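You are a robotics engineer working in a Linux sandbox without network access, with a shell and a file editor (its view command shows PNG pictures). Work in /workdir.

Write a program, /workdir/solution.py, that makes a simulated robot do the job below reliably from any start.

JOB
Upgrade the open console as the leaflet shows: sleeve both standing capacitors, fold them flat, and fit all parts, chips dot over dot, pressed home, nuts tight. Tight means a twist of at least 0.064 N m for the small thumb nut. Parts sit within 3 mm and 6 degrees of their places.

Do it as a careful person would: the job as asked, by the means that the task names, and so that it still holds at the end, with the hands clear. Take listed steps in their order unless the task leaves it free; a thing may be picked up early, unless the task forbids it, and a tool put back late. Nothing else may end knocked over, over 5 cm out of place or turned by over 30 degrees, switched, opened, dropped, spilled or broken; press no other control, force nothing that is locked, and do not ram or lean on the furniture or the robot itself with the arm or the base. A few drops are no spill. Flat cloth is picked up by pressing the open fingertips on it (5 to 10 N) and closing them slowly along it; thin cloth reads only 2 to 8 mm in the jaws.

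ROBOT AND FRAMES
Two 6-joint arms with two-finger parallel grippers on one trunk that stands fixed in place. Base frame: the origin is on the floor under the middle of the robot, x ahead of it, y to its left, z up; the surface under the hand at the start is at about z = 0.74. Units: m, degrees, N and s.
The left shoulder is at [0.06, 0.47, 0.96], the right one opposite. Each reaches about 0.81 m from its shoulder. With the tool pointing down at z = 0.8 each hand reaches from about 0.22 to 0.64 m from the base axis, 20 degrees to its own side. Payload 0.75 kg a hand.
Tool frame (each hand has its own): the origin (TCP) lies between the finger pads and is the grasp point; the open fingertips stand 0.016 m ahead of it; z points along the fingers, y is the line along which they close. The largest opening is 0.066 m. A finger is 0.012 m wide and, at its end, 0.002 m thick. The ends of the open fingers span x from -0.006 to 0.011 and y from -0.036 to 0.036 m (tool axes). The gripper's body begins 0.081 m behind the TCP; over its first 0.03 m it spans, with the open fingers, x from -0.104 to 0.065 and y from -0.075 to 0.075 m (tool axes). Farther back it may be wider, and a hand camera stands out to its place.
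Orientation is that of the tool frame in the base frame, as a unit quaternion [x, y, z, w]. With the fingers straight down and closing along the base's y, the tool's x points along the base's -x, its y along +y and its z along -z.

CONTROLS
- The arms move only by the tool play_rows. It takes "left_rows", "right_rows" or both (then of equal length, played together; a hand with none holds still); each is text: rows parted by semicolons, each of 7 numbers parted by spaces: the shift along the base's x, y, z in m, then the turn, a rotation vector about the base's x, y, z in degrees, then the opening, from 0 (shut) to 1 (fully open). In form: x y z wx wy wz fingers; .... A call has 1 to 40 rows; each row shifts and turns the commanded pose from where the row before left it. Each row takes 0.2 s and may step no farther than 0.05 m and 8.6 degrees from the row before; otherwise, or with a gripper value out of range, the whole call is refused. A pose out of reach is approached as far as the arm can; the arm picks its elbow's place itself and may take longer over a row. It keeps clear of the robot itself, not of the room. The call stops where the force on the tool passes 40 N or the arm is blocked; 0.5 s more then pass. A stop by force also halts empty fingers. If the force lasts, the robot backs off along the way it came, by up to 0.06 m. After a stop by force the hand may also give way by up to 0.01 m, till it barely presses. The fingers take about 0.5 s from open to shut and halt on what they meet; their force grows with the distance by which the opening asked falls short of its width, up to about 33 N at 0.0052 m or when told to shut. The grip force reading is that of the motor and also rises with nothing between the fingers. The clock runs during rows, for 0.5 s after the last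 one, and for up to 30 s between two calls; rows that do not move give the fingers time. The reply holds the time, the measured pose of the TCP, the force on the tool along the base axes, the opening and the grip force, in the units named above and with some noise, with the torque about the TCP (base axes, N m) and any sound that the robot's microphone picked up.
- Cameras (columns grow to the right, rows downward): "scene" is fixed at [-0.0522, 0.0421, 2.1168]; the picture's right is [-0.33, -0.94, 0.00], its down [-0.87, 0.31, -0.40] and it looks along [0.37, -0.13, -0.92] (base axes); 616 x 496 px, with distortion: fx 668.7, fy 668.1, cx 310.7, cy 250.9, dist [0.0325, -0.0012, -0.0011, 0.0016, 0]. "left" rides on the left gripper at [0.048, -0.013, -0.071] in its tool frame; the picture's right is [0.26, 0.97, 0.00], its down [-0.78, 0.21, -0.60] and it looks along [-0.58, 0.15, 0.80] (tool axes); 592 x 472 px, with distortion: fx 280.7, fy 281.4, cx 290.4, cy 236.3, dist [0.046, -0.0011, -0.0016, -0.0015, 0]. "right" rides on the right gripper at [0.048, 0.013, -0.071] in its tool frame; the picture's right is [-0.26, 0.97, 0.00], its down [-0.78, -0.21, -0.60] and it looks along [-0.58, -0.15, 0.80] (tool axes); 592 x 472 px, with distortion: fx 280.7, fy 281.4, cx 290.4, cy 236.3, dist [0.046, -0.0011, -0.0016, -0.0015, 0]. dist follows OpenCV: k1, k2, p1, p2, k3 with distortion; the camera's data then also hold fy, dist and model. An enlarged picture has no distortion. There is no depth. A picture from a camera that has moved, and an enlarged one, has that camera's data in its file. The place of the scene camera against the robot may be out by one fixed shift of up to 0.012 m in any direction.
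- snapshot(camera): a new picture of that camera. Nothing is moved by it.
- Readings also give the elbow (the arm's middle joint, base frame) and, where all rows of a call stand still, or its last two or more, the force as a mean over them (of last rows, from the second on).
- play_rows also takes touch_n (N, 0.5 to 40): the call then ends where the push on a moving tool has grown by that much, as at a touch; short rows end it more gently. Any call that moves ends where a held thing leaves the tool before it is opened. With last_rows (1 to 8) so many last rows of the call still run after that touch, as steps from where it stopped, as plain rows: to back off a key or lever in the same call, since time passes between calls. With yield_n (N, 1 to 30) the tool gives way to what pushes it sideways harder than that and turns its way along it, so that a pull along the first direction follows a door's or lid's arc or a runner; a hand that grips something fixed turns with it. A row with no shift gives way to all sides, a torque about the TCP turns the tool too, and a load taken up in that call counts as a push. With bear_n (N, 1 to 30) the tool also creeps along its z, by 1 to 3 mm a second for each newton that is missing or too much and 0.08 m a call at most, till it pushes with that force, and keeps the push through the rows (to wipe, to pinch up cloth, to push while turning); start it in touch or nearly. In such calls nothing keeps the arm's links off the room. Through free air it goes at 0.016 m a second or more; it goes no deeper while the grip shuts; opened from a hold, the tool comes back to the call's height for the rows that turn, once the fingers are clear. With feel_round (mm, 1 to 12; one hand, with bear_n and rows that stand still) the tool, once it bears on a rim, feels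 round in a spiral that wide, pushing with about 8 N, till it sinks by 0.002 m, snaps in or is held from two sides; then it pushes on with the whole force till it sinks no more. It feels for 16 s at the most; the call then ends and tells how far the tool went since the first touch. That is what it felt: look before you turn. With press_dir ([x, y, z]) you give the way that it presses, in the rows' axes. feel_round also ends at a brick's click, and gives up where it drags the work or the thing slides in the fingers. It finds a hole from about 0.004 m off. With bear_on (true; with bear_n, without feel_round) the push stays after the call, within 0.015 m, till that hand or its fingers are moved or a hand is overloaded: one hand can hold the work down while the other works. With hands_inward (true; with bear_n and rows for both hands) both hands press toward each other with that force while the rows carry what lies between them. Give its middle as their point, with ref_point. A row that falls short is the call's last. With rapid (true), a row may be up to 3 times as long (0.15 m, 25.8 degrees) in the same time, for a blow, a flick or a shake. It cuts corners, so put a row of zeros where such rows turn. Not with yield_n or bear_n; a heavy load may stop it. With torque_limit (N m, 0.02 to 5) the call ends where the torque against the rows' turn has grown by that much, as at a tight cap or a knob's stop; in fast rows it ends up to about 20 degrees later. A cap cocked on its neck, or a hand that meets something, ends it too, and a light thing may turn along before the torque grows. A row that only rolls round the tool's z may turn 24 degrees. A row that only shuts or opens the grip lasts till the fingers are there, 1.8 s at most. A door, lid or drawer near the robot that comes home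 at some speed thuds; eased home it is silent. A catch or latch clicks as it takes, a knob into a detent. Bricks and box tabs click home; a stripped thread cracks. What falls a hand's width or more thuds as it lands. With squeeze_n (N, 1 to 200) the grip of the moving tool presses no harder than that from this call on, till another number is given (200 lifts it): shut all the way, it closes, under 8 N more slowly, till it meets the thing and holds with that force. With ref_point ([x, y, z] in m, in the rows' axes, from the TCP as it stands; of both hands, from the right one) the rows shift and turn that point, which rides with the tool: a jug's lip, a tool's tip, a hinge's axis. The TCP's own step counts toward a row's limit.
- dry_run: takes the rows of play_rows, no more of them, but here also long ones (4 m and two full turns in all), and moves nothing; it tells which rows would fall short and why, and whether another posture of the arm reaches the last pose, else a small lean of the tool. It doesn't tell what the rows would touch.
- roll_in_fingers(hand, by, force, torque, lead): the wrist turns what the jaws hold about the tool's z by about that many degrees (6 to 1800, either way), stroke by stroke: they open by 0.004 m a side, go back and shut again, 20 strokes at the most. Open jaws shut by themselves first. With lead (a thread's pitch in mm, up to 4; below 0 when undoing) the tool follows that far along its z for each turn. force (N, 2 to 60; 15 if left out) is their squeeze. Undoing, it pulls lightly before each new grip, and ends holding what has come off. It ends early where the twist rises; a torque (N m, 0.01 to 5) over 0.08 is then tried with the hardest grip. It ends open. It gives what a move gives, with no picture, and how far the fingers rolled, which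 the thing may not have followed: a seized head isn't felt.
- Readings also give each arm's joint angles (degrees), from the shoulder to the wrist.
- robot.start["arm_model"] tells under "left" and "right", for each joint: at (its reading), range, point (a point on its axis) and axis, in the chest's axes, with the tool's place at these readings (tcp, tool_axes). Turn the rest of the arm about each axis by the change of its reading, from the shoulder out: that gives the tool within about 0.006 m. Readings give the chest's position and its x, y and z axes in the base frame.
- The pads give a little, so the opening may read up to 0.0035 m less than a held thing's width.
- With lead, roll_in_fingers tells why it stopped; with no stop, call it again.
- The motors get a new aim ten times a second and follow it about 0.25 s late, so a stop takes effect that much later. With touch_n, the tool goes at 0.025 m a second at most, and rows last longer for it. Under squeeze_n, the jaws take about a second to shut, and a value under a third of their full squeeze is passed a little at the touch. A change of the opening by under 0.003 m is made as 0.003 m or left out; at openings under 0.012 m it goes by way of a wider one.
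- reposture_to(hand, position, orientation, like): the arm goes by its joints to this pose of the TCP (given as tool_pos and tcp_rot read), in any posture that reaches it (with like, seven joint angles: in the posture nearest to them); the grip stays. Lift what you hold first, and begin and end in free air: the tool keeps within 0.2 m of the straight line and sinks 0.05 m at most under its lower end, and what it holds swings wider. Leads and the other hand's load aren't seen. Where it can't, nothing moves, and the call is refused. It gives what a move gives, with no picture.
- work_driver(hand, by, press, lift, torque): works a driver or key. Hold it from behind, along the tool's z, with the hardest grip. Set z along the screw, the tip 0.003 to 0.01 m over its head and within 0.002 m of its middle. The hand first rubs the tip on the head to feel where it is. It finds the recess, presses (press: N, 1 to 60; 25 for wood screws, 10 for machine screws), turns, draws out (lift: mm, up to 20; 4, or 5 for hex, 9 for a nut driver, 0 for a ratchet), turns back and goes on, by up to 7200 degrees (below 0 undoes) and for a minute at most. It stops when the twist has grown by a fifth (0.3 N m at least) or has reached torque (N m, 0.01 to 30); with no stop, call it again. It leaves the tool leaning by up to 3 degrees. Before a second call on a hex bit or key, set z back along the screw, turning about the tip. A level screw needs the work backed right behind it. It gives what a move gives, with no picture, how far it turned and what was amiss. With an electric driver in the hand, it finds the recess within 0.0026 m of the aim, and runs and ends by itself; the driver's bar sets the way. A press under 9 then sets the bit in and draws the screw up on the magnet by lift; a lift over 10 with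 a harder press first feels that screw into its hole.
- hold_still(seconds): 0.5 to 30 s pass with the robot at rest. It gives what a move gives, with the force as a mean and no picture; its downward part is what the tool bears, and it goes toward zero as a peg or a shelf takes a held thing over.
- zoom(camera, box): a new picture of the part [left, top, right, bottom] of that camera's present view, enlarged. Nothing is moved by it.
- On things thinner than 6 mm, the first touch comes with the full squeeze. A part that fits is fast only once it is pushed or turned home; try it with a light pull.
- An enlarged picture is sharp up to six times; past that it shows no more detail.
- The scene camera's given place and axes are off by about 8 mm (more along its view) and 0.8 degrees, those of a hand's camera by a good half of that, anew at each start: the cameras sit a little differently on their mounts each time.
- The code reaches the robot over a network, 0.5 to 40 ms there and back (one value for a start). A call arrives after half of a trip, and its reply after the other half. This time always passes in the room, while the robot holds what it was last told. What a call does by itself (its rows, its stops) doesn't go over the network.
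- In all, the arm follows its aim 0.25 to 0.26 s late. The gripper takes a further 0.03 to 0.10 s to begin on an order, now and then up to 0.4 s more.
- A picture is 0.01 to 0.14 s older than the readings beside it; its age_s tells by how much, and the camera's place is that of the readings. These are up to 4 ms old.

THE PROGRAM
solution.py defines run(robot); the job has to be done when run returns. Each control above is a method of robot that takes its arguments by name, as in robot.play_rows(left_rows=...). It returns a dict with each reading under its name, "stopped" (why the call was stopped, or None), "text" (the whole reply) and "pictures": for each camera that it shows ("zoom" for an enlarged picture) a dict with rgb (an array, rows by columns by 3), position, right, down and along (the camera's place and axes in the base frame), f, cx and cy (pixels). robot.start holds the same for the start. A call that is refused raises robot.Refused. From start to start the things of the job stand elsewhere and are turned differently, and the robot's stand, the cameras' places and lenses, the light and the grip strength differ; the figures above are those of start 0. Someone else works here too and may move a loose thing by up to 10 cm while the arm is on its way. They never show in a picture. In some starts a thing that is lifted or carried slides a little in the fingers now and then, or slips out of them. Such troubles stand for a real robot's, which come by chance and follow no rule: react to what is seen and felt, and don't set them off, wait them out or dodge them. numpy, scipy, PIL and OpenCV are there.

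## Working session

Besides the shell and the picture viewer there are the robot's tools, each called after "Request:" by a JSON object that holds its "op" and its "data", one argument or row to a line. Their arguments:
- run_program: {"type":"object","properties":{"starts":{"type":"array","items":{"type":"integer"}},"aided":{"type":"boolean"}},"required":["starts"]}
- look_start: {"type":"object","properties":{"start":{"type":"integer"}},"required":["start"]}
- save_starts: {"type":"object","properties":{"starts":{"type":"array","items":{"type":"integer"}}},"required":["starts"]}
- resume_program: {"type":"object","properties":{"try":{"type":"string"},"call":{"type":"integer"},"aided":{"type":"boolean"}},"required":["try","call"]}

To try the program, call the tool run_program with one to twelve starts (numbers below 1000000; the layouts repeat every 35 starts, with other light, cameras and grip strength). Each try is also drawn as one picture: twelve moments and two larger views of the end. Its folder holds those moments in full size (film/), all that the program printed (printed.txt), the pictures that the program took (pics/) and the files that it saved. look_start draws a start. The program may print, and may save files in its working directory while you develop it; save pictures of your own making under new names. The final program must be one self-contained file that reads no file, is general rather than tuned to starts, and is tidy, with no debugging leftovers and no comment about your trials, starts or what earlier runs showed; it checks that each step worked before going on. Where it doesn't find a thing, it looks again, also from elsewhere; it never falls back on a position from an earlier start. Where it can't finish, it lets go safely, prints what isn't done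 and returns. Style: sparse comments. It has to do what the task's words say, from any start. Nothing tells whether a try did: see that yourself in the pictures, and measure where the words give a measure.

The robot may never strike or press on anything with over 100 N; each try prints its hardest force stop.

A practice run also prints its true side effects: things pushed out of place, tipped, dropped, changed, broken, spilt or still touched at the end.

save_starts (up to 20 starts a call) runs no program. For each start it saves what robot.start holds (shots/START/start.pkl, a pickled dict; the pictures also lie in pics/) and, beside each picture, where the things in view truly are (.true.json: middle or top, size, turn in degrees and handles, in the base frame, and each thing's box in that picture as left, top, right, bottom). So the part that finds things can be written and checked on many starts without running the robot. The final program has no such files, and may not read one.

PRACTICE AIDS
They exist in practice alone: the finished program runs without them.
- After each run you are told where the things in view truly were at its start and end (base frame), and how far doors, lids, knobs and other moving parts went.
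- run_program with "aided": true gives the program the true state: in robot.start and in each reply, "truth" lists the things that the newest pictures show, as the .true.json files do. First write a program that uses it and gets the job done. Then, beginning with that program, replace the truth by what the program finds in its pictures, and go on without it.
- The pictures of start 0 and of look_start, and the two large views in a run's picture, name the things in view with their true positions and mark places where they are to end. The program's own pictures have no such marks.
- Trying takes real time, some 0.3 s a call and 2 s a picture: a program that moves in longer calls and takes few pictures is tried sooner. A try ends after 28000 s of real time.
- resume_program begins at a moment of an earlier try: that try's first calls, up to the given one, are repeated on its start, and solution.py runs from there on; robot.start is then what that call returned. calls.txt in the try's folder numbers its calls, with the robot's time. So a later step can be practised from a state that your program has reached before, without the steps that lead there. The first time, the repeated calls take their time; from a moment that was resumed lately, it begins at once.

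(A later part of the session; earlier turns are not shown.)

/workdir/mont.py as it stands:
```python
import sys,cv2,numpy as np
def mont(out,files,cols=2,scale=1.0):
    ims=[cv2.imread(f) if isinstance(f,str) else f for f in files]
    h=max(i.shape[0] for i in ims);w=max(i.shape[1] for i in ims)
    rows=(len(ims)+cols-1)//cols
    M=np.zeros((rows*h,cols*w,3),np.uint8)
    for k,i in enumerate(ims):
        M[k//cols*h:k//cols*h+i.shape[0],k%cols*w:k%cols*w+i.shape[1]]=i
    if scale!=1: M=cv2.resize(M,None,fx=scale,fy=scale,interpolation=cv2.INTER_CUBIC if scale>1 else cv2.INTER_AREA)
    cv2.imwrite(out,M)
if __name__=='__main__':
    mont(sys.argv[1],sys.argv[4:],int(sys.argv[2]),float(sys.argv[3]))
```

Request:
{"op": "run_program", "data": {
  "starts": [10,16,18,1,3,15,20,21,22,23,24]
}}

```text
start 10: the program ran to its end; ended at 1863 s after 1271 calls; force stops 1, the hardest at 40 N; side effects: none; picture: runs/015_start10/film.png
truly, at the start (base frame, m): open console middle [0.525, -0.05, 0.766], turned -90.0 degrees; shrink sleeve middle [0.331, 0.012, 0.744], turned -43.0 degrees; shrink sleeve middle [0.643, 0.187, 0.749], turned -10.0 degrees; nylon spacer middle [0.403, -0.122, 0.751], turned -8.0 degrees; nylon spacer middle [0.518, -0.323, 0.751], turned 77.0 degrees; heat sink middle [0.32, 0.083, 0.752], turned -10.0 degrees; cartridge guide middle [0.605, -0.26, 0.758], turned -90.0 degrees; static memory chip middle [0.324, 0.164, 0.744], turned 64.0 degrees; static memory chip middle [0.537, 0.172, 0.749], turned 76.0 degrees; boot chip middle [0.41, 0.199, 0.749], turned 22.0 degrees; upgrade card middle [0.47, -0.285, 0.761], turned -90.0 degrees; small thumb nut middle [0.371, -0.26, 0.751], turned -89.0 degrees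; small thumb nut middle [0.496, -0.456, 0.747], turned 43.0 degrees; graphics chip middle [0.547, -0.232, 0.756], turned 26.0 degrees; modulator lid middle [0.57, 0.245, 0.757], turned -90.0 degrees; jack block middle [0.633, -0.353, 0.759], turned 84.0 degrees
truly, at the end (base frame, m): open console middle [0.501, -0.072, 0.766], turned -91.0 degrees; shrink sleeve middle [0.487, 0.013, 0.772], turned -91.0 degrees; shrink sleeve middle [0.488, -0.019, 0.772], turned 89.0 degrees; nylon spacer middle [0.497, -0.141, 0.771], turned -47.0 degrees; heat sink middle [0.56, -0.02, 0.78], turned -91.0 degrees; cartridge guide middle [0.557, -0.096, 0.778], turned -91.0 degrees; static memory chip middle [0.446, 0.013, 0.77], turned -91.0 degrees; static memory chip middle [0.446, -0.041, 0.77], turned -91.0 degrees; boot chip middle [0.445, -0.099, 0.77], turned -91.0 degrees; upgrade card middle [0.497, -0.097, 0.774], turned -91.0 degrees; small thumb nut middle [0.498, -0.052, 0.785], turned -48.0 degrees; small thumb nut middle [0.497, -0.142, 0.785], turned 120.0 degrees; graphics chip middle [0.497, -0.097, 0.783], turned -91.0 degrees; modulator lid middle [0.544, 0.03, 0.784], turned -91.0 degrees; jack block middle [0.54, -0.181, 0.781], turned -91.0 degrees
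The console is upgraded.

start 16: the program ran to its end; ended at 1387 s after 965 calls; force stops 0; side effects: none; picture: runs/015_start16/film.png
truly, at the start (base frame, m): open console middle [0.432, -0.03, 0.766], turned -88.0 degrees; shrink sleeve middle [0.28, 0.034, 0.744], turned -27.0 degrees; shrink sleeve middle [0.298, 0.195, 0.744], turned 14.0 degrees; nylon spacer middle [0.365, -0.198, 0.751], turned 66.0 degrees; nylon spacer middle [0.293, -0.295, 0.746], turned -139.0 degrees; heat sink middle [0.584, 0.135, 0.757], turned -2.0 degrees; cartridge guide middle [0.569, -0.274, 0.758], turned -90.0 degrees; static memory chip middle [0.325, 0.135, 0.754], turned -179.0 degrees; static memory chip middle [0.515, 0.168, 0.749], turned 124.0 degrees; boot chip middle [0.391, 0.28, 0.752], turned -64.0 degrees; upgrade card middle [0.485, -0.293, 0.759], turned 15.0 degrees; small thumb nut middle [0.394, -0.325, 0.751], turned -36.0 degrees; small thumb nut middle [0.46, -0.399, 0.751], turned 79.0 degrees; graphics chip middle [0.283, -0.193, 0.744], turned -164.0 degrees; modulator lid middle [0.534, 0.231, 0.757], turned -90.0 degrees; jack block middle [0.513, -0.462, 0.753], turned -115.0 degrees
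truly, at the end (base frame, m): open console middle [0.431, -0.033, 0.766], turned -89.0 degrees; shrink sleeve middle [0.414, 0.018, 0.772], turned -89.0 degrees; shrink sleeve middle [0.415, 0.051, 0.772], turned -89.0 degrees; nylon spacer middle [0.427, -0.013, 0.771], turned -27.0 degrees; heat sink middle [0.488, 0.019, 0.78], turned -90.0 degrees; cartridge guide middle [0.487, -0.057, 0.778], turned -89.0 degrees; static memory chip middle [0.374, 0.05, 0.77], turned -89.0 degrees; static memory chip middle [0.374, -0.004, 0.77], turned -90.0 degrees; boot chip middle [0.375, -0.062, 0.77], turned -89.0 degrees; upgrade card middle [0.427, -0.058, 0.774], turned -89.0 degrees; small thumb nut middle [0.427, -0.103, 0.785], turned 165.0 degrees; small thumb nut middle [0.426, -0.013, 0.785], turned -44.0 degrees; graphics chip middle [0.427, -0.058, 0.783], turned -90.0 degrees; modulator lid middle [0.472, 0.069, 0.784], turned -89.0 degrees; jack block middle [0.472, -0.142, 0.781], turned -90.0 degrees; standing blue capacitor middle [0.419, 0.05, 0.773], turned to 90.0 degrees (shut 0.0, open 90.0)
truly, parts that move: standing blue capacitor turns from 0 (shut) to 90 (open) degrees: 90 at the start, 90 to 90 on the way, 90 at the end
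The console is upgraded.

start 18: the program ran to its end; ended at 1624 s after 1122 calls; force stops 0; side effects: none; picture: runs/015_start18/film.png
truly, at the start (base frame, m): open console middle [0.472, -0.022, 0.766], turned 95.0 degrees; shrink sleeve middle [0.276, 0.055, 0.744], turned 75.0 degrees; shrink sleeve middle [0.621, 0.196, 0.744], turned 97.0 degrees; nylon spacer middle [0.325, -0.097, 0.751], turned 151.0 degrees; nylon spacer middle [0.293, -0.286, 0.746], turned 28.0 degrees; heat sink middle [0.544, 0.159, 0.757], turned 109.0 degrees; cartridge guide middle [0.555, -0.26, 0.758], turned -90.0 degrees; static memory chip middle [0.43, 0.15, 0.757], turned -90.0 degrees; static memory chip middle [0.405, 0.297, 0.752], turned 146.0 degrees; boot chip middle [0.373, 0.215, 0.751], turned 108.0 degrees; upgrade card middle [0.388, -0.277, 0.758], turned 170.0 degrees; small thumb nut middle [0.355, -0.326, 0.751], turned -90.0 degrees; small thumb nut middle [0.509, -0.457, 0.747], turned -166.0 degrees; graphics chip middle [0.49, -0.255, 0.757], turned -90.0 degrees; modulator lid middle [0.52, 0.245, 0.757], turned -90.0 degrees; jack block middle [0.398, -0.464, 0.753], turned -11.0 degrees
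truly, at the end (base frame, m): open console middle [0.469, -0.02, 0.766], turned 95.0 degrees; shrink sleeve middle [0.488, -0.07, 0.772], turned -85.0 degrees; shrink sleeve middle [0.491, -0.102, 0.772], turned 95.0 degrees; nylon spacer middle [0.467, 0.05, 0.771], turned 121.0 degrees; heat sink middle [0.416, -0.077, 0.78], turned 95.0 degrees; cartridge guide middle [0.412, 0.0, 0.778], turned -85.0 degrees; static memory chip middle [0.528, -0.045, 0.77], turned 95.0 degrees; static memory chip middle [0.532, -0.099, 0.77], turned 95.0 degrees; boot chip middle [0.523, 0.013, 0.77], turned 95.0 degrees; upgrade card middle [0.471, 0.005, 0.774], turned 95.0 degrees; small thumb nut middle [0.467, 0.05, 0.785], turned -151.0 degrees; small thumb nut middle [0.475, -0.04, 0.785], turned -160.0 degrees; graphics chip middle [0.471, 0.005, 0.783], turned 95.0 degrees; modulator lid middle [0.436, -0.125, 0.784], turned 95.0 degrees; jack block middle [0.42, 0.085, 0.781], turned 95.0 degrees
The console is upgraded.

start 1: the program ran to its end; ended at 1609 s after 1086 calls; force stops 0; side effects: none; picture: runs/015_start1/film.png
truly, at the start (base frame, m): open console middle [0.475, -0.05, 0.766], turned -90.0 degrees; shrink sleeve middle [0.583, 0.131, 0.749], turned 0.0 degrees; shrink sleeve middle [0.326, 0.247, 0.749], turned -9.0 degrees; nylon spacer middle [0.368, -0.084, 0.751], turned 176.0 degrees; nylon spacer middle [0.342, -0.296, 0.751], turned -4.0 degrees; heat sink middle [0.583, 0.162, 0.757], turned -30.0 degrees; cartridge guide middle [0.555, -0.26, 0.758], turned -90.0 degrees; static memory chip middle [0.269, 0.07, 0.744], turned 153.0 degrees; static memory chip middle [0.295, 0.297, 0.748], turned 99.0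 degrees; boot chip middle [0.367, 0.338, 0.744], turned 30.0 degrees; upgrade card middle [0.415, -0.329, 0.758], turned 74.0 degrees; small thumb nut middle [0.328, -0.26, 0.751], turned -107.0 degrees; small thumb nut middle [0.453, -0.479, 0.747], turned -61.0 degrees; graphics chip middle [0.49, -0.255, 0.757], turned -90.0 degrees; modulator lid middle [0.52, 0.245, 0.757], turned -90.0 degrees; jack block middle [0.572, -0.375, 0.758], turned -49.0 degrees
truly, at the end (base frame, m): open console middle [0.473, -0.052, 0.766], turned -90.0 degrees; shrink sleeve middle [0.455, 0.0, 0.772], turned -90.0 degrees; shrink sleeve middle [0.457, 0.032, 0.772], turned -90.0 degrees; nylon spacer middle [0.47, -0.121, 0.771], turned 154.0 degrees; heat sink middle [0.531, 0.0, 0.78], turned -90.0 degrees; cartridge guide middle [0.53, -0.075, 0.778], turned -90.0 degrees; static memory chip middle [0.417, -0.022, 0.77], turned -90.0 degrees; static memory chip middle [0.417, 0.032, 0.77], turned -90.0 degrees; boot chip middle [0.418, -0.08, 0.77], turned -90.0 degrees; upgrade card middle [0.47, -0.077, 0.774], turned -90.0 degrees; small thumb nut middle [0.469, -0.032, 0.785], turned -120.0 degrees; small thumb nut middle [0.47, -0.122, 0.785], turned 77.0 degrees; graphics chip middle [0.47, -0.077, 0.783], turned -90.0 degrees; modulator lid middle [0.515, 0.05, 0.784], turned 90.0 degrees; jack block middle [0.514, -0.161, 0.781], turned -90.0 degrees
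The console is upgraded.

start 3: the program ran to its end; ended at 1751 s after 1213 calls; force stops 0; side effects: none; picture: runs/015_start3/film.png
truly, at the start (base frame, m): open console middle [0.525, -0.1, 0.766], turned -90.0 degrees; shrink sleeve middle [0.324, -0.004, 0.744], turned -100.0 degrees; shrink sleeve middle [0.636, 0.13, 0.749], turned 5.0 degrees; nylon spacer middle [0.396, -0.137, 0.751], turned -166.0 degrees; nylon spacer middle [0.367, -0.329, 0.751], turned 121.0 degrees; heat sink middle [0.523, 0.099, 0.757], turned 3.0 degrees; cartridge guide middle [0.603, -0.337, 0.758], turned -111.0 degrees; static memory chip middle [0.376, 0.092, 0.749], turned -116.0 degrees; static memory chip middle [0.682, 0.194, 0.744], turned -111.0 degrees; boot chip middle [0.443, 0.259, 0.755], turned 36.0 degrees; upgrade card middle [0.47, -0.335, 0.761], turned -90.0 degrees; small thumb nut middle [0.405, -0.323, 0.751], turned 170.0 degrees; small thumb nut middle [0.34, -0.498, 0.747], turned -7.0 degrees; graphics chip middle [0.54, -0.305, 0.757], turned -90.0 degrees; modulator lid middle [0.57, 0.195, 0.757], turned -90.0 degrees; jack block middle [0.445, -0.525, 0.753], turned -159.0 degrees
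truly, at the end (base frame, m): open console middle [0.504, -0.108, 0.766], turned -94.0 degrees; shrink sleeve middle [0.492, -0.055, 0.772], turned 86.0 degrees; shrink sleeve middle [0.489, -0.023, 0.772], turned 85.0 degrees; heat sink middle [0.566, -0.061, 0.78], turned 86.0 degrees; cartridge guide middle [0.558, -0.136, 0.778], turned -94.0 degrees; static memory chip middle [0.45, -0.074, 0.77], turned -94.0 degrees; static memory chip middle [0.454, -0.02, 0.77], turned -94.0 degrees; boot chip middle [0.446, -0.132, 0.77], turned -94.0 degrees; upgrade card middle [0.498, -0.133, 0.774], turned -94.0 degrees; small thumb nut middle [0.501, -0.088, 0.785], turned -109.0 degrees; small thumb nut middle [0.494, -0.178, 0.785], turned 128.0 degrees; graphics chip middle [0.498, -0.133, 0.783], turned -94.0 degrees; modulator lid middle [0.554, -0.01, 0.784], turned -94.0 degrees; jack block middle [0.535, -0.22, 0.781], turned -94.0 degrees
The console is upgraded.

start 15: the program ran to its end; ended at 2738 s after 1532 calls; force stops 0; side effects: none; picture: runs/015_start15/film.png
truly, at the start (base frame, m): open console middle [0.475, -0.05, 0.766], turned -90.0 degrees; shrink sleeve middle [0.559, 0.153, 0.749], turned -10.0 degrees; shrink sleeve middle [0.361, 0.222, 0.749], turned -3.0 degrees; nylon spacer middle [0.327, -0.071, 0.751], turned -25.0 degrees; heat sink middle [0.278, -0.041, 0.752], turned 88.0 degrees; cartridge guide middle [0.555, -0.26, 0.758], turned -90.0 degrees; static memory chip middle [0.317, 0.153, 0.752], turned -57.0 degrees; static memory chip middle [0.288, 0.293, 0.744], turned 89.0 degrees; boot chip middle [0.414, 0.338, 0.744], turned 161.0 degrees; upgrade card middle [0.363, -0.264,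 0.754], turned -20.0 degrees; small thumb nut middle [0.509, -0.289, 0.751], turned 27.0 degrees; small thumb nut middle [0.294, -0.381, 0.747], turned 9.0 degrees; graphics chip middle [0.274, -0.164, 0.744], turned 64.0 degrees; modulator lid middle [0.52, 0.245, 0.757], turned -90.0 degrees; jack block middle [0.476, -0.431, 0.753], turned 90.0 degrees; standing blue capacitor middle [0.477, 0.034, 0.785], turned to 0.0 degrees (shut 0.0, open 90.0)
truly, at the end (base frame, m): open console middle [0.473, -0.05, 0.766], turned -91.0 degrees; shrink sleeve middle [0.459, 0.034, 0.772], turned -90.0 degrees; shrink sleeve middle [0.459, 0.002, 0.772], turned -90.0 degrees; nylon spacer middle [0.469, -0.03, 0.771], turned -93.0 degrees; heat sink middle [0.531, 0.001, 0.78], turned -91.0 degrees; cartridge guide middle [0.528, -0.075, 0.778], turned -91.0 degrees; static memory chip middle [0.417, -0.02, 0.77], turned -90.0 degrees; static memory chip middle [0.417, 0.034, 0.77], turned -91.0 degrees; boot chip middle [0.416, -0.078, 0.77], turned -91.0 degrees; upgrade card middle [0.392, -0.489, 0.749], turned 0.0 degrees; small thumb nut middle [0.509, -0.289, 0.751], turned 27.0 degrees; small thumb nut middle [0.294, -0.381, 0.747], turned 9.0 degrees; graphics chip middle [0.274, -0.164, 0.744], turned 64.0 degrees; modulator lid middle [0.515, 0.051, 0.784], turned -90.0 degrees; jack block middle [0.512, -0.16, 0.781], turned -91.0 degrees
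truly, parts that move: standing blue capacitor turns from 0 (shut) to 90 (open) degrees: 0 at the start, -10 to 90 on the way, 90 at the end; standing brown capacitor turns from 0 (shut) to 90 (open) degrees: 0 at the start, -3.4 to 90 on the way, 90 at the end
Not done: fit the spacer, fit the upgrade card, fit the thumb nut, fit the thumb nut, fit the graphics chip

start 20: the program ran to its end; ended at 1752 s after 1148 calls; force stops 0; side effects: none; picture: runs/015_start20/film.png
truly, at the start (base frame, m): open console middle [0.475, -0.05, 0.766], turned -90.0 degrees; shrink sleeve middle [0.269, 0.163, 0.744], turned 149.0 degrees; shrink sleeve middle [0.323, 0.205, 0.749], turned -11.0 degrees; nylon spacer middle [0.525, -0.205, 0.751], turned -103.0 degrees; nylon spacer middle [0.375, -0.289, 0.751], turned -70.0 degrees; heat sink middle [0.493, 0.148, 0.757], turned 167.0 degrees; cartridge guide middle [0.555, -0.26, 0.758], turned -90.0 degrees; static memory chip middle [0.54, 0.131, 0.749], turned -25.0 degrees; static memory chip middle [0.451, 0.347, 0.744], turned -153.0 degrees; boot chip middle [0.631, 0.197, 0.744], turned 76.0 degrees; upgrade card middle [0.356, -0.319, 0.754], turned -156.0 degrees; small thumb nut middle [0.521, -0.281, 0.751], turned -130.0 degrees; small thumb nut middle [0.577, -0.334, 0.751], turned -66.0 degrees; graphics chip middle [0.276, -0.239, 0.744], turned 140.0 degrees; modulator lid middle [0.52, 0.245, 0.757], turned -90.0 degrees; jack block middle [0.307, -0.413, 0.757], turned 135.0 degrees
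truly, at the end (base frame, m): open console middle [0.467, -0.056, 0.766], turned -86.0 degrees; shrink sleeve middle [0.448, -0.006, 0.772], turned -86.0 degrees; shrink sleeve middle [0.447, 0.026, 0.772], turned -86.0 degrees; heat sink middle [0.521, 0.0, 0.78], turned 94.0 degrees; cartridge guide middle [0.525, -0.076, 0.778], turned -86.0 degrees; static memory chip middle [0.409, -0.03, 0.77], turned -86.0 degrees; static memory chip middle [0.405, 0.024, 0.77], turned -85.0 degrees; boot chip middle [0.413, -0.088, 0.77], turned -86.0 degrees; upgrade card middle [0.465, -0.082, 0.774], turned -86.0 degrees; small thumb nut middle [0.462, -0.037, 0.785], turned -27.0 degrees; small thumb nut middle [0.468, -0.127, 0.785], turned -146.0 degrees; graphics chip middle [0.465, -0.082, 0.783], turned -86.0 degrees; modulator lid middle [0.502, 0.048, 0.784], turned -86.0 degrees; jack block middle [0.515, -0.162, 0.781], turned -86.0 degrees
The console is upgraded.

start 21: the program ran to its end; ended at 2637 s after 1464 calls; force stops 0; side effects: none; picture: runs/015_start21/film.png
truly, at the start (base frame, m): open console middle [0.475, -0.05, 0.766], turned -90.0 degrees; shrink sleeve middle [0.401, 0.163, 0.749], turned -6.0 degrees; shrink sleeve middle [0.521, 0.32, 0.744], turned 171.0 degrees; nylon spacer middle [0.287, 0.01, 0.746], turned 111.0 degrees; nylon spacer middle [0.59, -0.313, 0.751], turned 136.0 degrees; heat sink middle [0.587, 0.156, 0.757], turned -100.0 degrees; cartridge guide middle [0.555, -0.26, 0.758], turned -90.0 degrees; static memory chip middle [0.29, 0.13, 0.744], turned -114.0 degrees; static memory chip middle [0.408, 0.293, 0.749], turned 1.0 degrees; boot chip middle [0.583, 0.3, 0.752],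 turned -14.0 degrees; upgrade card middle [0.42, -0.285, 0.761], turned -90.0 degrees; small thumb nut middle [0.343, -0.288, 0.751], turned -99.0 degrees; small thumb nut middle [0.385, -0.418, 0.747], turned -103.0 degrees; graphics chip middle [0.49, -0.255, 0.757], turned -90.0 degrees; modulator lid middle [0.52, 0.245, 0.757], turned -90.0 degrees; jack block middle [0.288, -0.428, 0.749], turned -91.0 degrees
truly, at the end (base frame, m): open console middle [0.473, -0.053, 0.766], turned -90.0 degrees; shrink sleeve middle [0.459, 0.031, 0.772], turned -90.0 degrees; shrink sleeve middle [0.457, -0.001, 0.772], turned -90.0 degrees; nylon spacer middle [0.47, -0.033, 0.771], turned -120.0 degrees; heat sink middle [0.532, -0.002, 0.78], turned -91.0 degrees; cartridge guide middle [0.53, -0.077, 0.778], turned -90.0 degrees; static memory chip middle [0.418, 0.031, 0.77], turned -90.0 degrees; static memory chip middle [0.418, -0.023, 0.77], turned -91.0 degrees; boot chip middle [0.417, -0.081, 0.77], turned -90.0 degrees; upgrade card middle [0.469, -0.078, 0.774], turned -91.0 degrees; small thumb nut middle [0.47, -0.033, 0.785], turned -118.0 degrees; small thumb nut middle [0.469, -0.123, 0.785], turned -15.0 degrees; graphics chip middle [0.469, -0.078, 0.783], turned -91.0 degrees; modulator lid middle [0.516, 0.048, 0.784], turned 90.0 degrees; jack block middle [0.513, -0.162, 0.781], turned -90.0 degrees
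The console is upgraded.

start 22: the program ran to its end; ended at 134 s after 88 calls; force stops 0; side effects: none; picture: runs/015_start22/film.png
truly, at the start (base frame, m): open console middle [0.479, -0.057, 0.766], turned 106.0 degrees; shrink sleeve middle [0.393, 0.144, 0.749], turned -6.0 degrees; shrink sleeve middle [0.527, 0.19, 0.749], turned -10.0 degrees; nylon spacer middle [0.328, 0.036, 0.751], turned -139.0 degrees; nylon spacer middle [0.355, -0.278, 0.751], turned -90.0 degrees; heat sink middle [0.52, 0.155, 0.757], turned -90.0 degrees; cartridge guide middle [0.555, -0.26, 0.758], turned -90.0 degrees; static memory chip middle [0.43, 0.15, 0.757], turned -90.0 degrees; static memory chip middle [0.438, 0.279, 0.749], turned 66.0 degrees; boot chip middle [0.363, 0.19, 0.753], turned 51.0 degrees; upgrade card middle [0.399, -0.306, 0.759], turned -148.0 degrees; small thumb nut middle [0.482, -0.31, 0.751], turned -11.0 degrees; small thumb nut middle [0.306, -0.447, 0.747], turned 135.0 degrees; graphics chip middle [0.272, -0.272, 0.744], turned -53.0 degrees; modulator lid middle [0.52, 0.245, 0.757], turned -90.0 degrees; jack block middle [0.406, -0.422, 0.755], turned 131.0 degrees
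truly, at the end (base frame, m): open console middle [0.479, -0.057, 0.766], turned 106.0 degrees; shrink sleeve middle [0.393, 0.144, 0.749], turned -6.0 degrees; shrink sleeve middle [0.527, 0.19, 0.749], turned -10.0 degrees; nylon spacer middle [0.328, 0.036, 0.751], turned -139.0 degrees; nylon spacer middle [0.355, -0.278, 0.751], turned -90.0 degrees; heat sink middle [0.52, 0.155, 0.757], turned -90.0 degrees; cartridge guide middle [0.555, -0.26, 0.758], turned -90.0 degrees; static memory chip middle [0.43, 0.15, 0.757], turned -90.0 degrees; static memory chip middle [0.438, 0.279, 0.749], turned 66.0 degrees; boot chip middle [0.363, 0.19, 0.753], turned 51.0 degrees; upgrade card middle [0.399, -0.306, 0.759], turned -148.0 degrees; small thumb nut middle [0.482, -0.31, 0.751], turned -11.0 degrees; small thumb nut middle [0.306, -0.447, 0.747], turned 135.0 degrees; graphics chip middle [0.272, -0.272, 0.744], turned -53.0 degrees; modulator lid middle [0.52, 0.245, 0.757], turned -90.0 degrees; jack block middle [0.406, -0.422, 0.755], turned 131.0 degrees
Stopped: the console was not found
Not done: fit the sleeve, fit the sleeve, fit the boot chip, fit the memory chip, fit the memory chip, fit the spacer, fit the spacer, fit the upgrade card, fit the thumb nut, fit the thumb nut, fit the graphics chip, fit the modulator lid, fit the heat sink, fit the jack block, fit the cartridge guide, fold a capacitor, fold a capacitor

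start 23: the program ran to its end; ended at 2753 s after 1585 calls; force stops 1, the hardest at 40 N; side effects: none; picture: runs/015_start23/film.png
truly, at the start (base frame, m): open console middle [0.505, -0.031, 0.767], turned -168.0 degrees; shrink sleeve middle [0.528, 0.149, 0.749], turned 24.0 degrees; shrink sleeve middle [0.594, 0.21, 0.749], turned 40.0 degrees; nylon spacer middle [0.371, -0.218, 0.751], turned 140.0 degrees; nylon spacer middle [0.346, -0.299, 0.746], turned 171.0 degrees; heat sink middle [0.581, 0.135, 0.757], turned 8.0 degrees; cartridge guide middle [0.605, -0.26, 0.758], turned -90.0 degrees; static memory chip middle [0.323, 0.012, 0.744], turned 161.0 degrees; static memory chip middle [0.4, 0.334, 0.744], turned -164.0 degrees; boot chip middle [0.443, 0.213, 0.749], turned -1.0 degrees; upgrade card middle [0.471, -0.259, 0.761], turned -106.0 degrees; small thumb nut middle [0.398, -0.28, 0.751], turned 132.0 degrees; small thumb nut middle [0.528, -0.386, 0.751], turned -143.0 degrees; graphics chip middle [0.54, -0.255, 0.757], turned -90.0 degrees; modulator lid middle [0.57, 0.245, 0.757], turned -90.0 degrees; jack block middle [0.374, -0.453, 0.753], turned -132.0 degrees
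truly, at the end (base frame, m): open console middle [0.483, -0.07, 0.766], turned -178.0 degrees; shrink sleeve middle [0.566, -0.05, 0.772], turned -178.0 degrees; shrink sleeve middle [0.534, -0.054, 0.772], turned 2.0 degrees; nylon spacer middle [0.503, -0.065, 0.771], turned 137.0 degrees; heat sink middle [0.537, -0.126, 0.78], turned 2.0 degrees; cartridge guide middle [0.461, -0.126, 0.778], turned 2.0 degrees; static memory chip middle [0.511, -0.013, 0.77], turned -178.0 degrees; static memory chip middle [0.565, -0.011, 0.77], turned -178.0 degrees; boot chip middle [0.453, -0.015, 0.77], turned -178.0 degrees; upgrade card middle [0.458, -0.067, 0.774], turned -178.0 degrees; small thumb nut middle [0.413, -0.068, 0.785], turned -40.0 degrees; small thumb nut middle [0.503, -0.065, 0.785], turned -15.0 degrees; graphics chip middle [0.458, -0.067, 0.783], turned -178.0 degrees; modulator lid middle [0.586, -0.108, 0.784], turned -178.0 degrees; jack block middle [0.375, -0.114, 0.781], turned -178.0 degrees
The console is upgraded.

start 24: the program ran to its end; ended at 1543 s after 1062 calls; force stops 0; side effects: none; picture: runs/015_start24/film.png
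truly, at the start (base frame, m): open console middle [0.475, -0.05, 0.766], turned -90.0 degrees; shrink sleeve middle [0.281, 0.124, 0.744], turned -130.0 degrees; shrink sleeve middle [0.31, 0.32, 0.744], turned 18.0 degrees; nylon spacer middle [0.342, -0.157, 0.751], turned -24.0 degrees; nylon spacer middle [0.381, -0.291, 0.751], turned -89.0 degrees; heat sink middle [0.28, -0.04, 0.752], turned -73.0 degrees; cartridge guide middle [0.567, -0.283, 0.758], turned 132.0 degrees; static memory chip middle [0.317, 0.164, 0.752], turned 122.0 degrees; static memory chip middle [0.389, 0.302, 0.752], turned -6.0 degrees; boot chip middle [0.447, 0.308, 0.755], turned 29.0 degrees; upgrade card middle [0.312, -0.265, 0.759], turned 120.0 degrees; small thumb nut middle [0.51, -0.304, 0.751], turned -15.0 degrees; small thumb nut middle [0.454, -0.376, 0.751], turned 23.0 degrees; graphics chip middle [0.49, -0.255, 0.757], turned -90.0 degrees; modulator lid middle [0.52, 0.245, 0.757], turned -90.0 degrees; jack block middle [0.404, -0.465, 0.753], turned 48.0 degrees
truly, at the end (base frame, m): open console middle [0.472, -0.052, 0.766], turned -90.0 degrees; shrink sleeve middle [0.456, 0.0, 0.772], turned -90.0 degrees; shrink sleeve middle [0.458, 0.032, 0.772], turned -90.0 degrees; nylon spacer middle [0.468, -0.122, 0.771], turned -30.0 degrees; nylon spacer middle [0.468, -0.032, 0.771], turned -155.0 degrees; heat sink middle [0.53, -0.001, 0.78], turned 89.0 degrees; cartridge guide middle [0.528, -0.076, 0.778], turned -90.0 degrees; static memory chip middle [0.416, -0.022, 0.77], turned -90.0 degrees; static memory chip middle [0.416, 0.032, 0.77], turned -90.0 degrees; boot chip middle [0.416, -0.08, 0.77], turned -90.0 degrees; upgrade card middle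 [0.468, -0.077, 0.774], turned -90.0 degrees; small thumb nut middle [0.468, -0.122, 0.785], turned 18.0 degrees; small thumb nut middle [0.468, -0.032, 0.785], turned -144.0 degrees; graphics chip middle [0.468, -0.077, 0.783], turned -90.0 degrees; modulator lid middle [0.515, 0.05, 0.784], turned -90.0 degrees; jack block middle [0.511, -0.161, 0.781], turned -90.0 degrees
The console is upgraded.
```

```bash
cd /workdir; ls runs | tail -15; wc -l src/*.py; cat runs/015_start22/printed.txt | tail -20; grep -n -i "mount\|find" runs/015_start22/log.txt | head -40; ls runs/015_start22/dbg | head -40
```

```text
014_start19
014_start4
014_start7
014_start9
015_start1
015_start10
015_start15
015_start16
015_start18
015_start20
015_start21
015_start22
015_start23
015_start24
015_start3
    79 src/a_base.py
   364 src/b_shape.py
    39 src/c_hand.py
   232 src/c_models.py
   352 src/d_arm.py
   161 src/e_room.py
   197 src/f_bench.py
   367 src/g_paint.py
   246 src/g_sight.py
   158 src/h_plan.py
   236 src/i_hands.py
   446 src/j_job.py
  2877 total
Stopped: the console was not found
Not done: fit the sleeve, fit the sleeve, fit the boot chip, fit the memory chip, fit the memory chip, fit the spacer, fit the spacer, fit the upgrade card, fit the thumb nut, fit the thumb nut, fit the graphics chip, fit the modulator lid, fit the heat sink, fit the jack block, fit the cartridge guide, fold a capacitor, fold a capacitor
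1:[6 6s] mount 1.89 [ 52.08  11.69 -76.17]
2:[10 10s] mount 1.77 [ 48.08 -13.27 -71.23]
3:[13 16s] find [np.float64(0.6457805131105706), np.float64(0.6433242917493843), np.float64(0.3347394686993199), np.float64(0.2834237278934992)] 1691.16
11:[35 63s] find [np.float64(0.20203923684173847), np.float64(0.16625869182971573), np.float64(0.22566888147864045), np.float64(0.18630561628210993)] 1568.68
12:[38 67s] find [np.float64(0.1578883683647105), np.float64(0.1821637047353497), np.float64(0.13110561811598767), np.float64(0.2282578880387236)] 1580.81
13:[41 71s] find [np.float64(0.1003997680033023), np.float64(0.09571411265751592), np.float64(0.10251606988152895), np.float64(0.10464939948108995)] 1609.46
14:[44 76s] find [np.float64(0.16206170714454418), np.float64(0.16219860237690006), np.float64(0.11826117419346792), np.float64(0.22720174255863343)] 1623.02
15:[47 79s] find [np.float64(0.15511343003047975), np.float64(0.1624989681938299), np.float64(0.1304551565911961), np.float64(0.22534790244153569)] 1530.73
16:[50 82s] find [np.float64(0.10516754393119808), np.float64(0.1560329402135473), np.float64(0.11055905314436455), np.float64(0.16394217541879016)] 1526.3
17:[53 86s] find [np.float64(0.171117329512142), np.float64(0.17865502666435276), np.float64(0.21458727684311787), np.float64(0.18883827771138487)] 1574.88
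18:[56 91s] find [np.float64(0.14870182213033728), np.float64(0.16099488811527715), np.float64(0.128071822130435), np.float64(0.2235137183881588)] 1514.24
19:[59 95s] find [np.float64(0.16880266745299605), np.float64(0.17432183202991894), np.float64(0.12783827194212868), np.float64(0.205158175724539)] 1639.53
20:[62 98s] find [np.float64(0.1470695665790279), np.float64(0.15463495998804425), np.float64(0.14240747238834658), np.float64(0.21788177420853316)] 1622.21
21:[65 102s] find [np.float64(0.08749879760021323), np.float64(0.1496586597069701), np.float64(0.0901375487490263), np.float64(0.12003026883142297)] 1532.74
22:[68 106s] find [np.float64(0.14145888543338295), np.float64(0.16817572452025228), np.float64(0.12361785337157374), np.float64(0.18023113549123096)] 1554.28
23:[71 110s] find [np.float64(0.17115120544394766), np.float64(0.16894934521306332), np.float64(0.22344052394329467), np.float64(0.1913742296671933)] 1566.13
24:[74 114s] find [np.float64(0.11289132989229685), np.float64(0.10326770577113036), np.float64(0.11514158822876396), np.float64(0.11528540000995363)] 1570.56
25:[77 118s] find [np.float64(0.14618389222292918), np.float64(0.15228838260763383), np.float64(0.1331582837371872), np.float64(0.22637943413816392)] 1508.84
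26:[80 122s] find [np.float64(0.09809930270990783), np.float64(0.11827793399506817), np.float64(0.10718360633505408), np.float64(0.14061168905720736)] 1583.4
27:[83 125s] find [np.float64(0.1469853966299512), np.float64(0.15735255160581743), np.float64(0.12523551446363734), np.float64(0.22966318945854855)] 1430.79
28:[86 129s] find [np.float64(0.18803432398138406), np.float64(0.1888214732997961), np.float64(0.15334684351185185), np.float64(0.21949803168563145)] 1566.04
42:    view, fit = self.find_console(arm)
44:  File "solution.py", line 1361, in find_console
0013_find.jpg
0035_find.jpg
0038_find.jpg
0041_find.jpg
0044_find.jpg
0047_find.jpg
0050_find.jpg
0053_find.jpg
0056_find.jpg
0059_find.jpg
0062_find.jpg
0065_find.jpg
0068_find.jpg
0071_find.jpg
0074_find.jpg
0077_find.jpg
0080_find.jpg
0083_find.jpg
0086_find.jpg
```

```bash
cd /workdir; cat src/f_bench.py
```

```text
from e_room import *


# ---------------------------------------------------------------- the bench

CONSOLE, TRAY = Shape(console_pieces(), 2.0), Shape(tray_pieces(), 4.0)
MAT_EDGE = Shape([MAT, *MAT_LINES, box(300, 720, (-5, 5), weight=0), box((150, 400), 600, (-5, 5), weight=0)], 3.0, 150)


def level(M, z):
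    """The same place and heading, level and at the given height."""
    return pose(rot(EZ, np.arctan2(M[1, 0], M[0, 0])), (M[0, 3], M[1, 3], z))


def green_outline(view):
    """The middle and heading of the largest green patch, and whether it has the board's size."""
    rgb = view.soft(1.5)
    green = (rgb[..., 1] > 1.12 * rgb[..., 0] + 6) & (rgb[..., 1] > 1.08 * rgb[..., 2] + 3) & (view.blocked == 0)
    green = cv2.morphologyEx(green.astype(np.uint8), cv2.MORPH_CLOSE, np.ones((7, 7), np.uint8))
    patches = cv2.findContours(cv2.morphologyEx(green, cv2.MORPH_OPEN, np.ones((5, 5), np.uint8)),
                               cv2.RETR_EXTERNAL, cv2.CHAIN_APPROX_NONE)[0]
    grounds = [view.on_level(c[:, 0], FLOOR + PCB)[:, :2].astype(np.float32) for c in patches]
    grounds = [g for g in grounds if norm(g.mean(0) - [470, -50]) < 300]
    if not grounds:
        return None
    middle, size, heading = cv2.minAreaRect(max(grounds, key=cv2.contourArea))
    return pose(rot(EZ, (heading + 90 * (size[0] < size[1])) * DEG), (*middle, FLOOR))


class Part:
    """A part and where it lies; once it is fitted, seat is its pose on the console."""

    def __init__(self, kind, M, worth=0.0, area=1.0):
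        self.kind, self.pose, self.worth, self.area = kind, M, worth, area
        self.seat, self.dotted, self.fast, self.studied, self.presses, self.turned = None, False, False, 0, 0, 0.0

    @property
    def likeness(self):
        return self.worth / self.area

    @property
    def middle(self):
        return apply(self.pose, self.kind.middle)

    @property
    def top(self):
        return apply(self.pose, self.kind.outer)[:, 2].max()


class Bench:
    """What is known of the bench, and how the arms are measured against it."""

    def __init__(self, robot):
        self.robot = robot
        self.arms = [Arm(robot, side) for side in ('right', 'left')]
        self.console = self.tray = self.mat = self.leaflet = None
        self.fitted, self.loose, self.clutter, self.folded, self.surveyed = [], [], [], [False, False], False
        self.random = np.random.default_rng(0)
        self._board = None, None

    def set_console(self, M, near=None):
        """Takes the console as level; a point on it that is given stays where M has it."""
        self.console = level(M, FLOOR)
        if near is not None:
            self.console = shift(apply(M, near) - apply(self.console, near)) @ self.console
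        for part in self.fitted:
            part.pose = self.console @ part.seat

    def capacitor(self, k):
        return pivot(k, 90 * self.folded[k])

    def board(self):
        """The console with all that is fitted, as one shape."""
        state = [p.seat.tobytes() for p in self.fitted] + self.folded
        if state != self._board[0]:
            pieces = CONSOLE.pieces + [CAPACITOR.placed(self.capacitor(k), 0.3) for k in (0, 1)]
            for part in self.fitted:
                pieces += [p.placed(part.seat, 0.3) for p in part.kind.shape.pieces if p.weight >= 0.5]
            self._board = state, Shape(pieces, 2.0)
        return self._board[1]

    def behind_leaflet(self, rise, margin):
        """The corners of the space that the leaflet takes up above a height; till it is seen, wherever it may stand."""
        foot, half = self.leaflet, LEAFLET_WIDTH / 2
        if foot is None:
            foot, half = shift(*((567, -50) if self.mat is None else self.mat[:2, 3] + [165, 0]), TABLE), 325
        return apply(foot, corners((rise * np.tan(LEAFLET_LEAN) - margin, -half - margin, 0), (400, half + margin, rise)))

    def terrain(self, without=(), bare=False):
        land = Terrain(TABLE)
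        x, y = (455, -50) if self.mat is None else self.mat[:2, 3]
        unsure = 50 * (self.mat is None)
        land.raise_to(corners((0, -190, 0), (175, 190, 0)), BERTH)
        for lo, hi in (((0, -135), (140, 135)), ((0, -800), (950, y - 535)), ((x - 75 - unsure, y + 555 - unsure), (950, 800))):
            land.raise_to(corners((*lo, 0), (*hi, 0)), WALL)
        for rise in range(0, 280, 10):
            land.raise_to(self.behind_leaflet(rise, 6), TABLE + rise + 10)
        land.raise_to(corners((x + 175, y + 370, 0), (950, 800, 0)), TABLE + 50)
        if not self.surveyed:
            land.raise_to(corners((190, -800, 0), (950, 800, 0)), FLOOR + 35)
            land.raise_to(corners((x - 150, y - 210, 0), (950, y + 190, 0)), FLOOR + 62)
            return land
        land.add([box(300, 720, (-5, 0))] + TRAY.pieces, self.tray)
        land.add([box(262, 172, (0, PCB + (0 if bare else 2.6)))] + CONSOLE.pieces, self.console)
        for k in (0, 1):
            land.add([CAPACITOR, LEAD], self.console @ self.capacitor(k))
        for part in self.fitted + ([] if bare else self.loose + self.clutter):
            if part not in without:
                land.add(part.kind.hull, part.pose)
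        return land

    def park(self, arm):
        travel(arm, parking(arm), self.terrain())

    def vantages(self, arm, point, distance):
        for farther in (0, 40, 90, -60):
            q, rays = viewpoints(arm, point, distance + farther, self.terrain())
            if len(q):
                return q, rays
        raise Trouble('no place to look from')

    def find_console(self, arm):
        """Finds the console with no knowledge of where it stands."""
        aim = np.array([470, -50, FLOOR + PCB])
        for attempt in range(6):
            q, rays = self.vantages(arm, aim, 380)
            cost = angle(rays, -EZ) + 0.3 * np.abs(q[:, 5] - q[:, 0]) + self.random.uniform(0, 0.2 * attempt, len(q))
            travel(arm, q[np.argmin(cost)], self.terrain())
            view = arm.look()
            M = green_outline(view)
            if M is not None:
                fits = [fit_edges(CONSOLE, view, M @ pose(rot(EZ, turn)), reach, stiffness(30, 8))
                        for turn in (0, np.pi) for reach in (12, 24)]
                fit = max(fits, key=lambda f: f.score)
                spy.log('find', [f.score for f in fits], fit.seen); spy.show(view, 'find', (CONSOLE, fit.pose))  #dev
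                if fit.score > 0.45:
                    return view, fit
                aim = apply(M, [0, 0, PCB])
        raise Trouble('the console was not found')

    def take_sighting(self, arm, view, fit):
        tool = inv(fit.pose) @ view.camera @ inv(arm.mount)
        doubt = 0.3 * np.linalg.inv(carried(fit.info, tool)) + np.linalg.inv(stiffness(0.35, 0.12))
        arm.learn(self.console @ tool, np.linalg.inv(doubt))

    def calibrate(self, arm):
        """Learns the arm's errors from pictures of the console, taken in unlike postures."""
        view, fit = self.find_console(arm)
        if arm is self.arms[0]:
            self.console = level(fit.pose, FLOOR)
        arm.sightings = []
        self.take_sighting(arm, view, fit)
        for attempt in range(14):
            misses = attempt + 1 - len(arm.sightings)
            point = self.console[:3, 3] + [-20, 50 if arm.side == 'left' else -50, PCB]
            q, rays = self.vantages(arm, point, (230, 190, 160)[min(attempt, 2)])
            seen = np.array([s[0] for s in arm.sightings])
            novelty = np.min(norm((q[:, None] - seen) * [3, 1.5, 1, 1, 2, 0.5]), 1)
            cost = 0.25 * effort(q, arm.goal) - novelty + 3 * np.maximum(angle(rays, -EZ) - 40 * DEG, 0)
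            travel(arm, q[np.argmin(cost + self.random.uniform(0, 0.2 + 0.3 * misses, len(q)))], self.terrain())
            view = arm.look((60, 0, 532, 376))
            wide = len(arm.sightings) < 4
            fit = track(CONSOLE, view, self.console, 45 if wide else 15, stiffness(20, 6), (-4, 0, 4) if wide else (0,))
            fit = fit_edges(CONSOLE, view, fit.pose, 8, stiffness(20, 6))
            spy.log('cal', fit.score, fit.seen, untwist(inv(self.console) @ fit.pose) / [1, 1, 1, DEG, DEG, DEG])  #dev
            if fit.score > 0.47 and fit.seen > 300:
                self.take_sighting(arm, view, fit)
            if len(arm.sightings) >= 7:
                break
        if len(arm.sightings) < 4:
            raise Trouble('the console could not be measured')
        spy.log('calibrated', arm.side, arm.offsets / DEG, untwist(arm.base), untwist(self.console))  #dev

    def square_up(self):
        """Shifts and turns all that is known so that the measured shoulders lie where the robot has them."""
        true = np.array([arm.chain.shoulder for arm in self.arms])
        seen = np.array([apply(arm.base, arm.chain.shoulder) for arm in self.arms])
        back = shift(true.mean(0) * [1, 1, 0]) @ pose(swing((seen[1] - seen[0]) * [1, 1, 0], true[1] - true[0]))
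        back = back @ shift(-seen.mean(0) * [1, 1, 0])
        self.console = back @ self.console
        for arm in self.arms:
            arm.base, arm.sightings = back @ arm.base, [(q, back @ tool, info) for q, tool, info in arm.sightings]
        spy.log('square', norm(seen[1] - seen[0]), untwist(self.console))  #dev

    def prepare(self):
        for arm in self.arms:
            arm.repose(parking(arm))
        for arm in self.arms:
            for turn in (0, 25, -25, 50):
                if turn:
                    travel(arm, parking(arm) + [0, 0, 0, 0, 0, turn * DEG], self.terrain())
                if arm.find_mount():
                    break
        for arm in self.arms:
            retry(self.calibrate, arm)
            retry(self.park, arm)
        self.square_up()
```

```bash
cd /workdir; cut -c1-200 runs/015_start22/log.txt | head -12; d=runs/015_start22/dbg; python3 mont.py /tmp/m.png 3 0.9 $d/0013_find.jpg $d/0035_find.jpg $d/0038_find.jpg $d/0041_find.jpg $d/0044_find.jpg $d/0047_find.jpg; ls runs/015_start22/pics | head -5
```

```text
[6 6s] mount 1.89 [ 52.08  11.69 -76.17]
[10 10s] mount 1.77 [ 48.08 -13.27 -71.23]
[13 16s] find [np.float64(0.6457805131105706), np.float64(0.6433242917493843), np.float64(0.3347394686993199), np.float64(0.2834237278934992)] 1691.16
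[16 22s] cal 0.69 1893.21 [ 0.31 -2.82  0.23  0.07 -0.2  -0.35]
[19 31s] cal 0.83 1036.8 [0.83 0.95 0.15 0.57 0.08 0.05]
[22 36s] cal 0.8 948.61 [ 0.36  0.27 -0.02  0.05 -0.13  0.02]
[25 45s] cal 0.83 827.59 [ 0.57 -0.36 -0.04 -0.07 -0.11  0.04]
[28 50s] cal 0.79 1264.98 [ 0.39 -1.08  0.06 -0.05  0.07 -0.04]
[31 55s] cal 0.72 1486.86 [-0.59 -0.03 -0.02  0.05  0.21 -0.11]
[31 55s] calibrated right [-0.11  0.07 -0.23  2.77 -2.05 -0.96] [  1.72 -22.48   0.62   0.     0.    -0.02] [483.57 -81.13 745.     0.     0.     1.85]
[35 63s] find [np.float64(0.20203923684173847), np.float64(0.16625869182971573), np.float64(0.22566888147864045), np.float64(0.18630561628210993)] 1568.68
[38 67s] find [np.float64(0.1578883683647105), np.float64(0.1821637047353497), np.float64(0.13110561811598767), np.float64(0.2282578880387236)] 1580.81
000_left.json
000_left.png
000_right.json
000_right.png
000_scene.json
```

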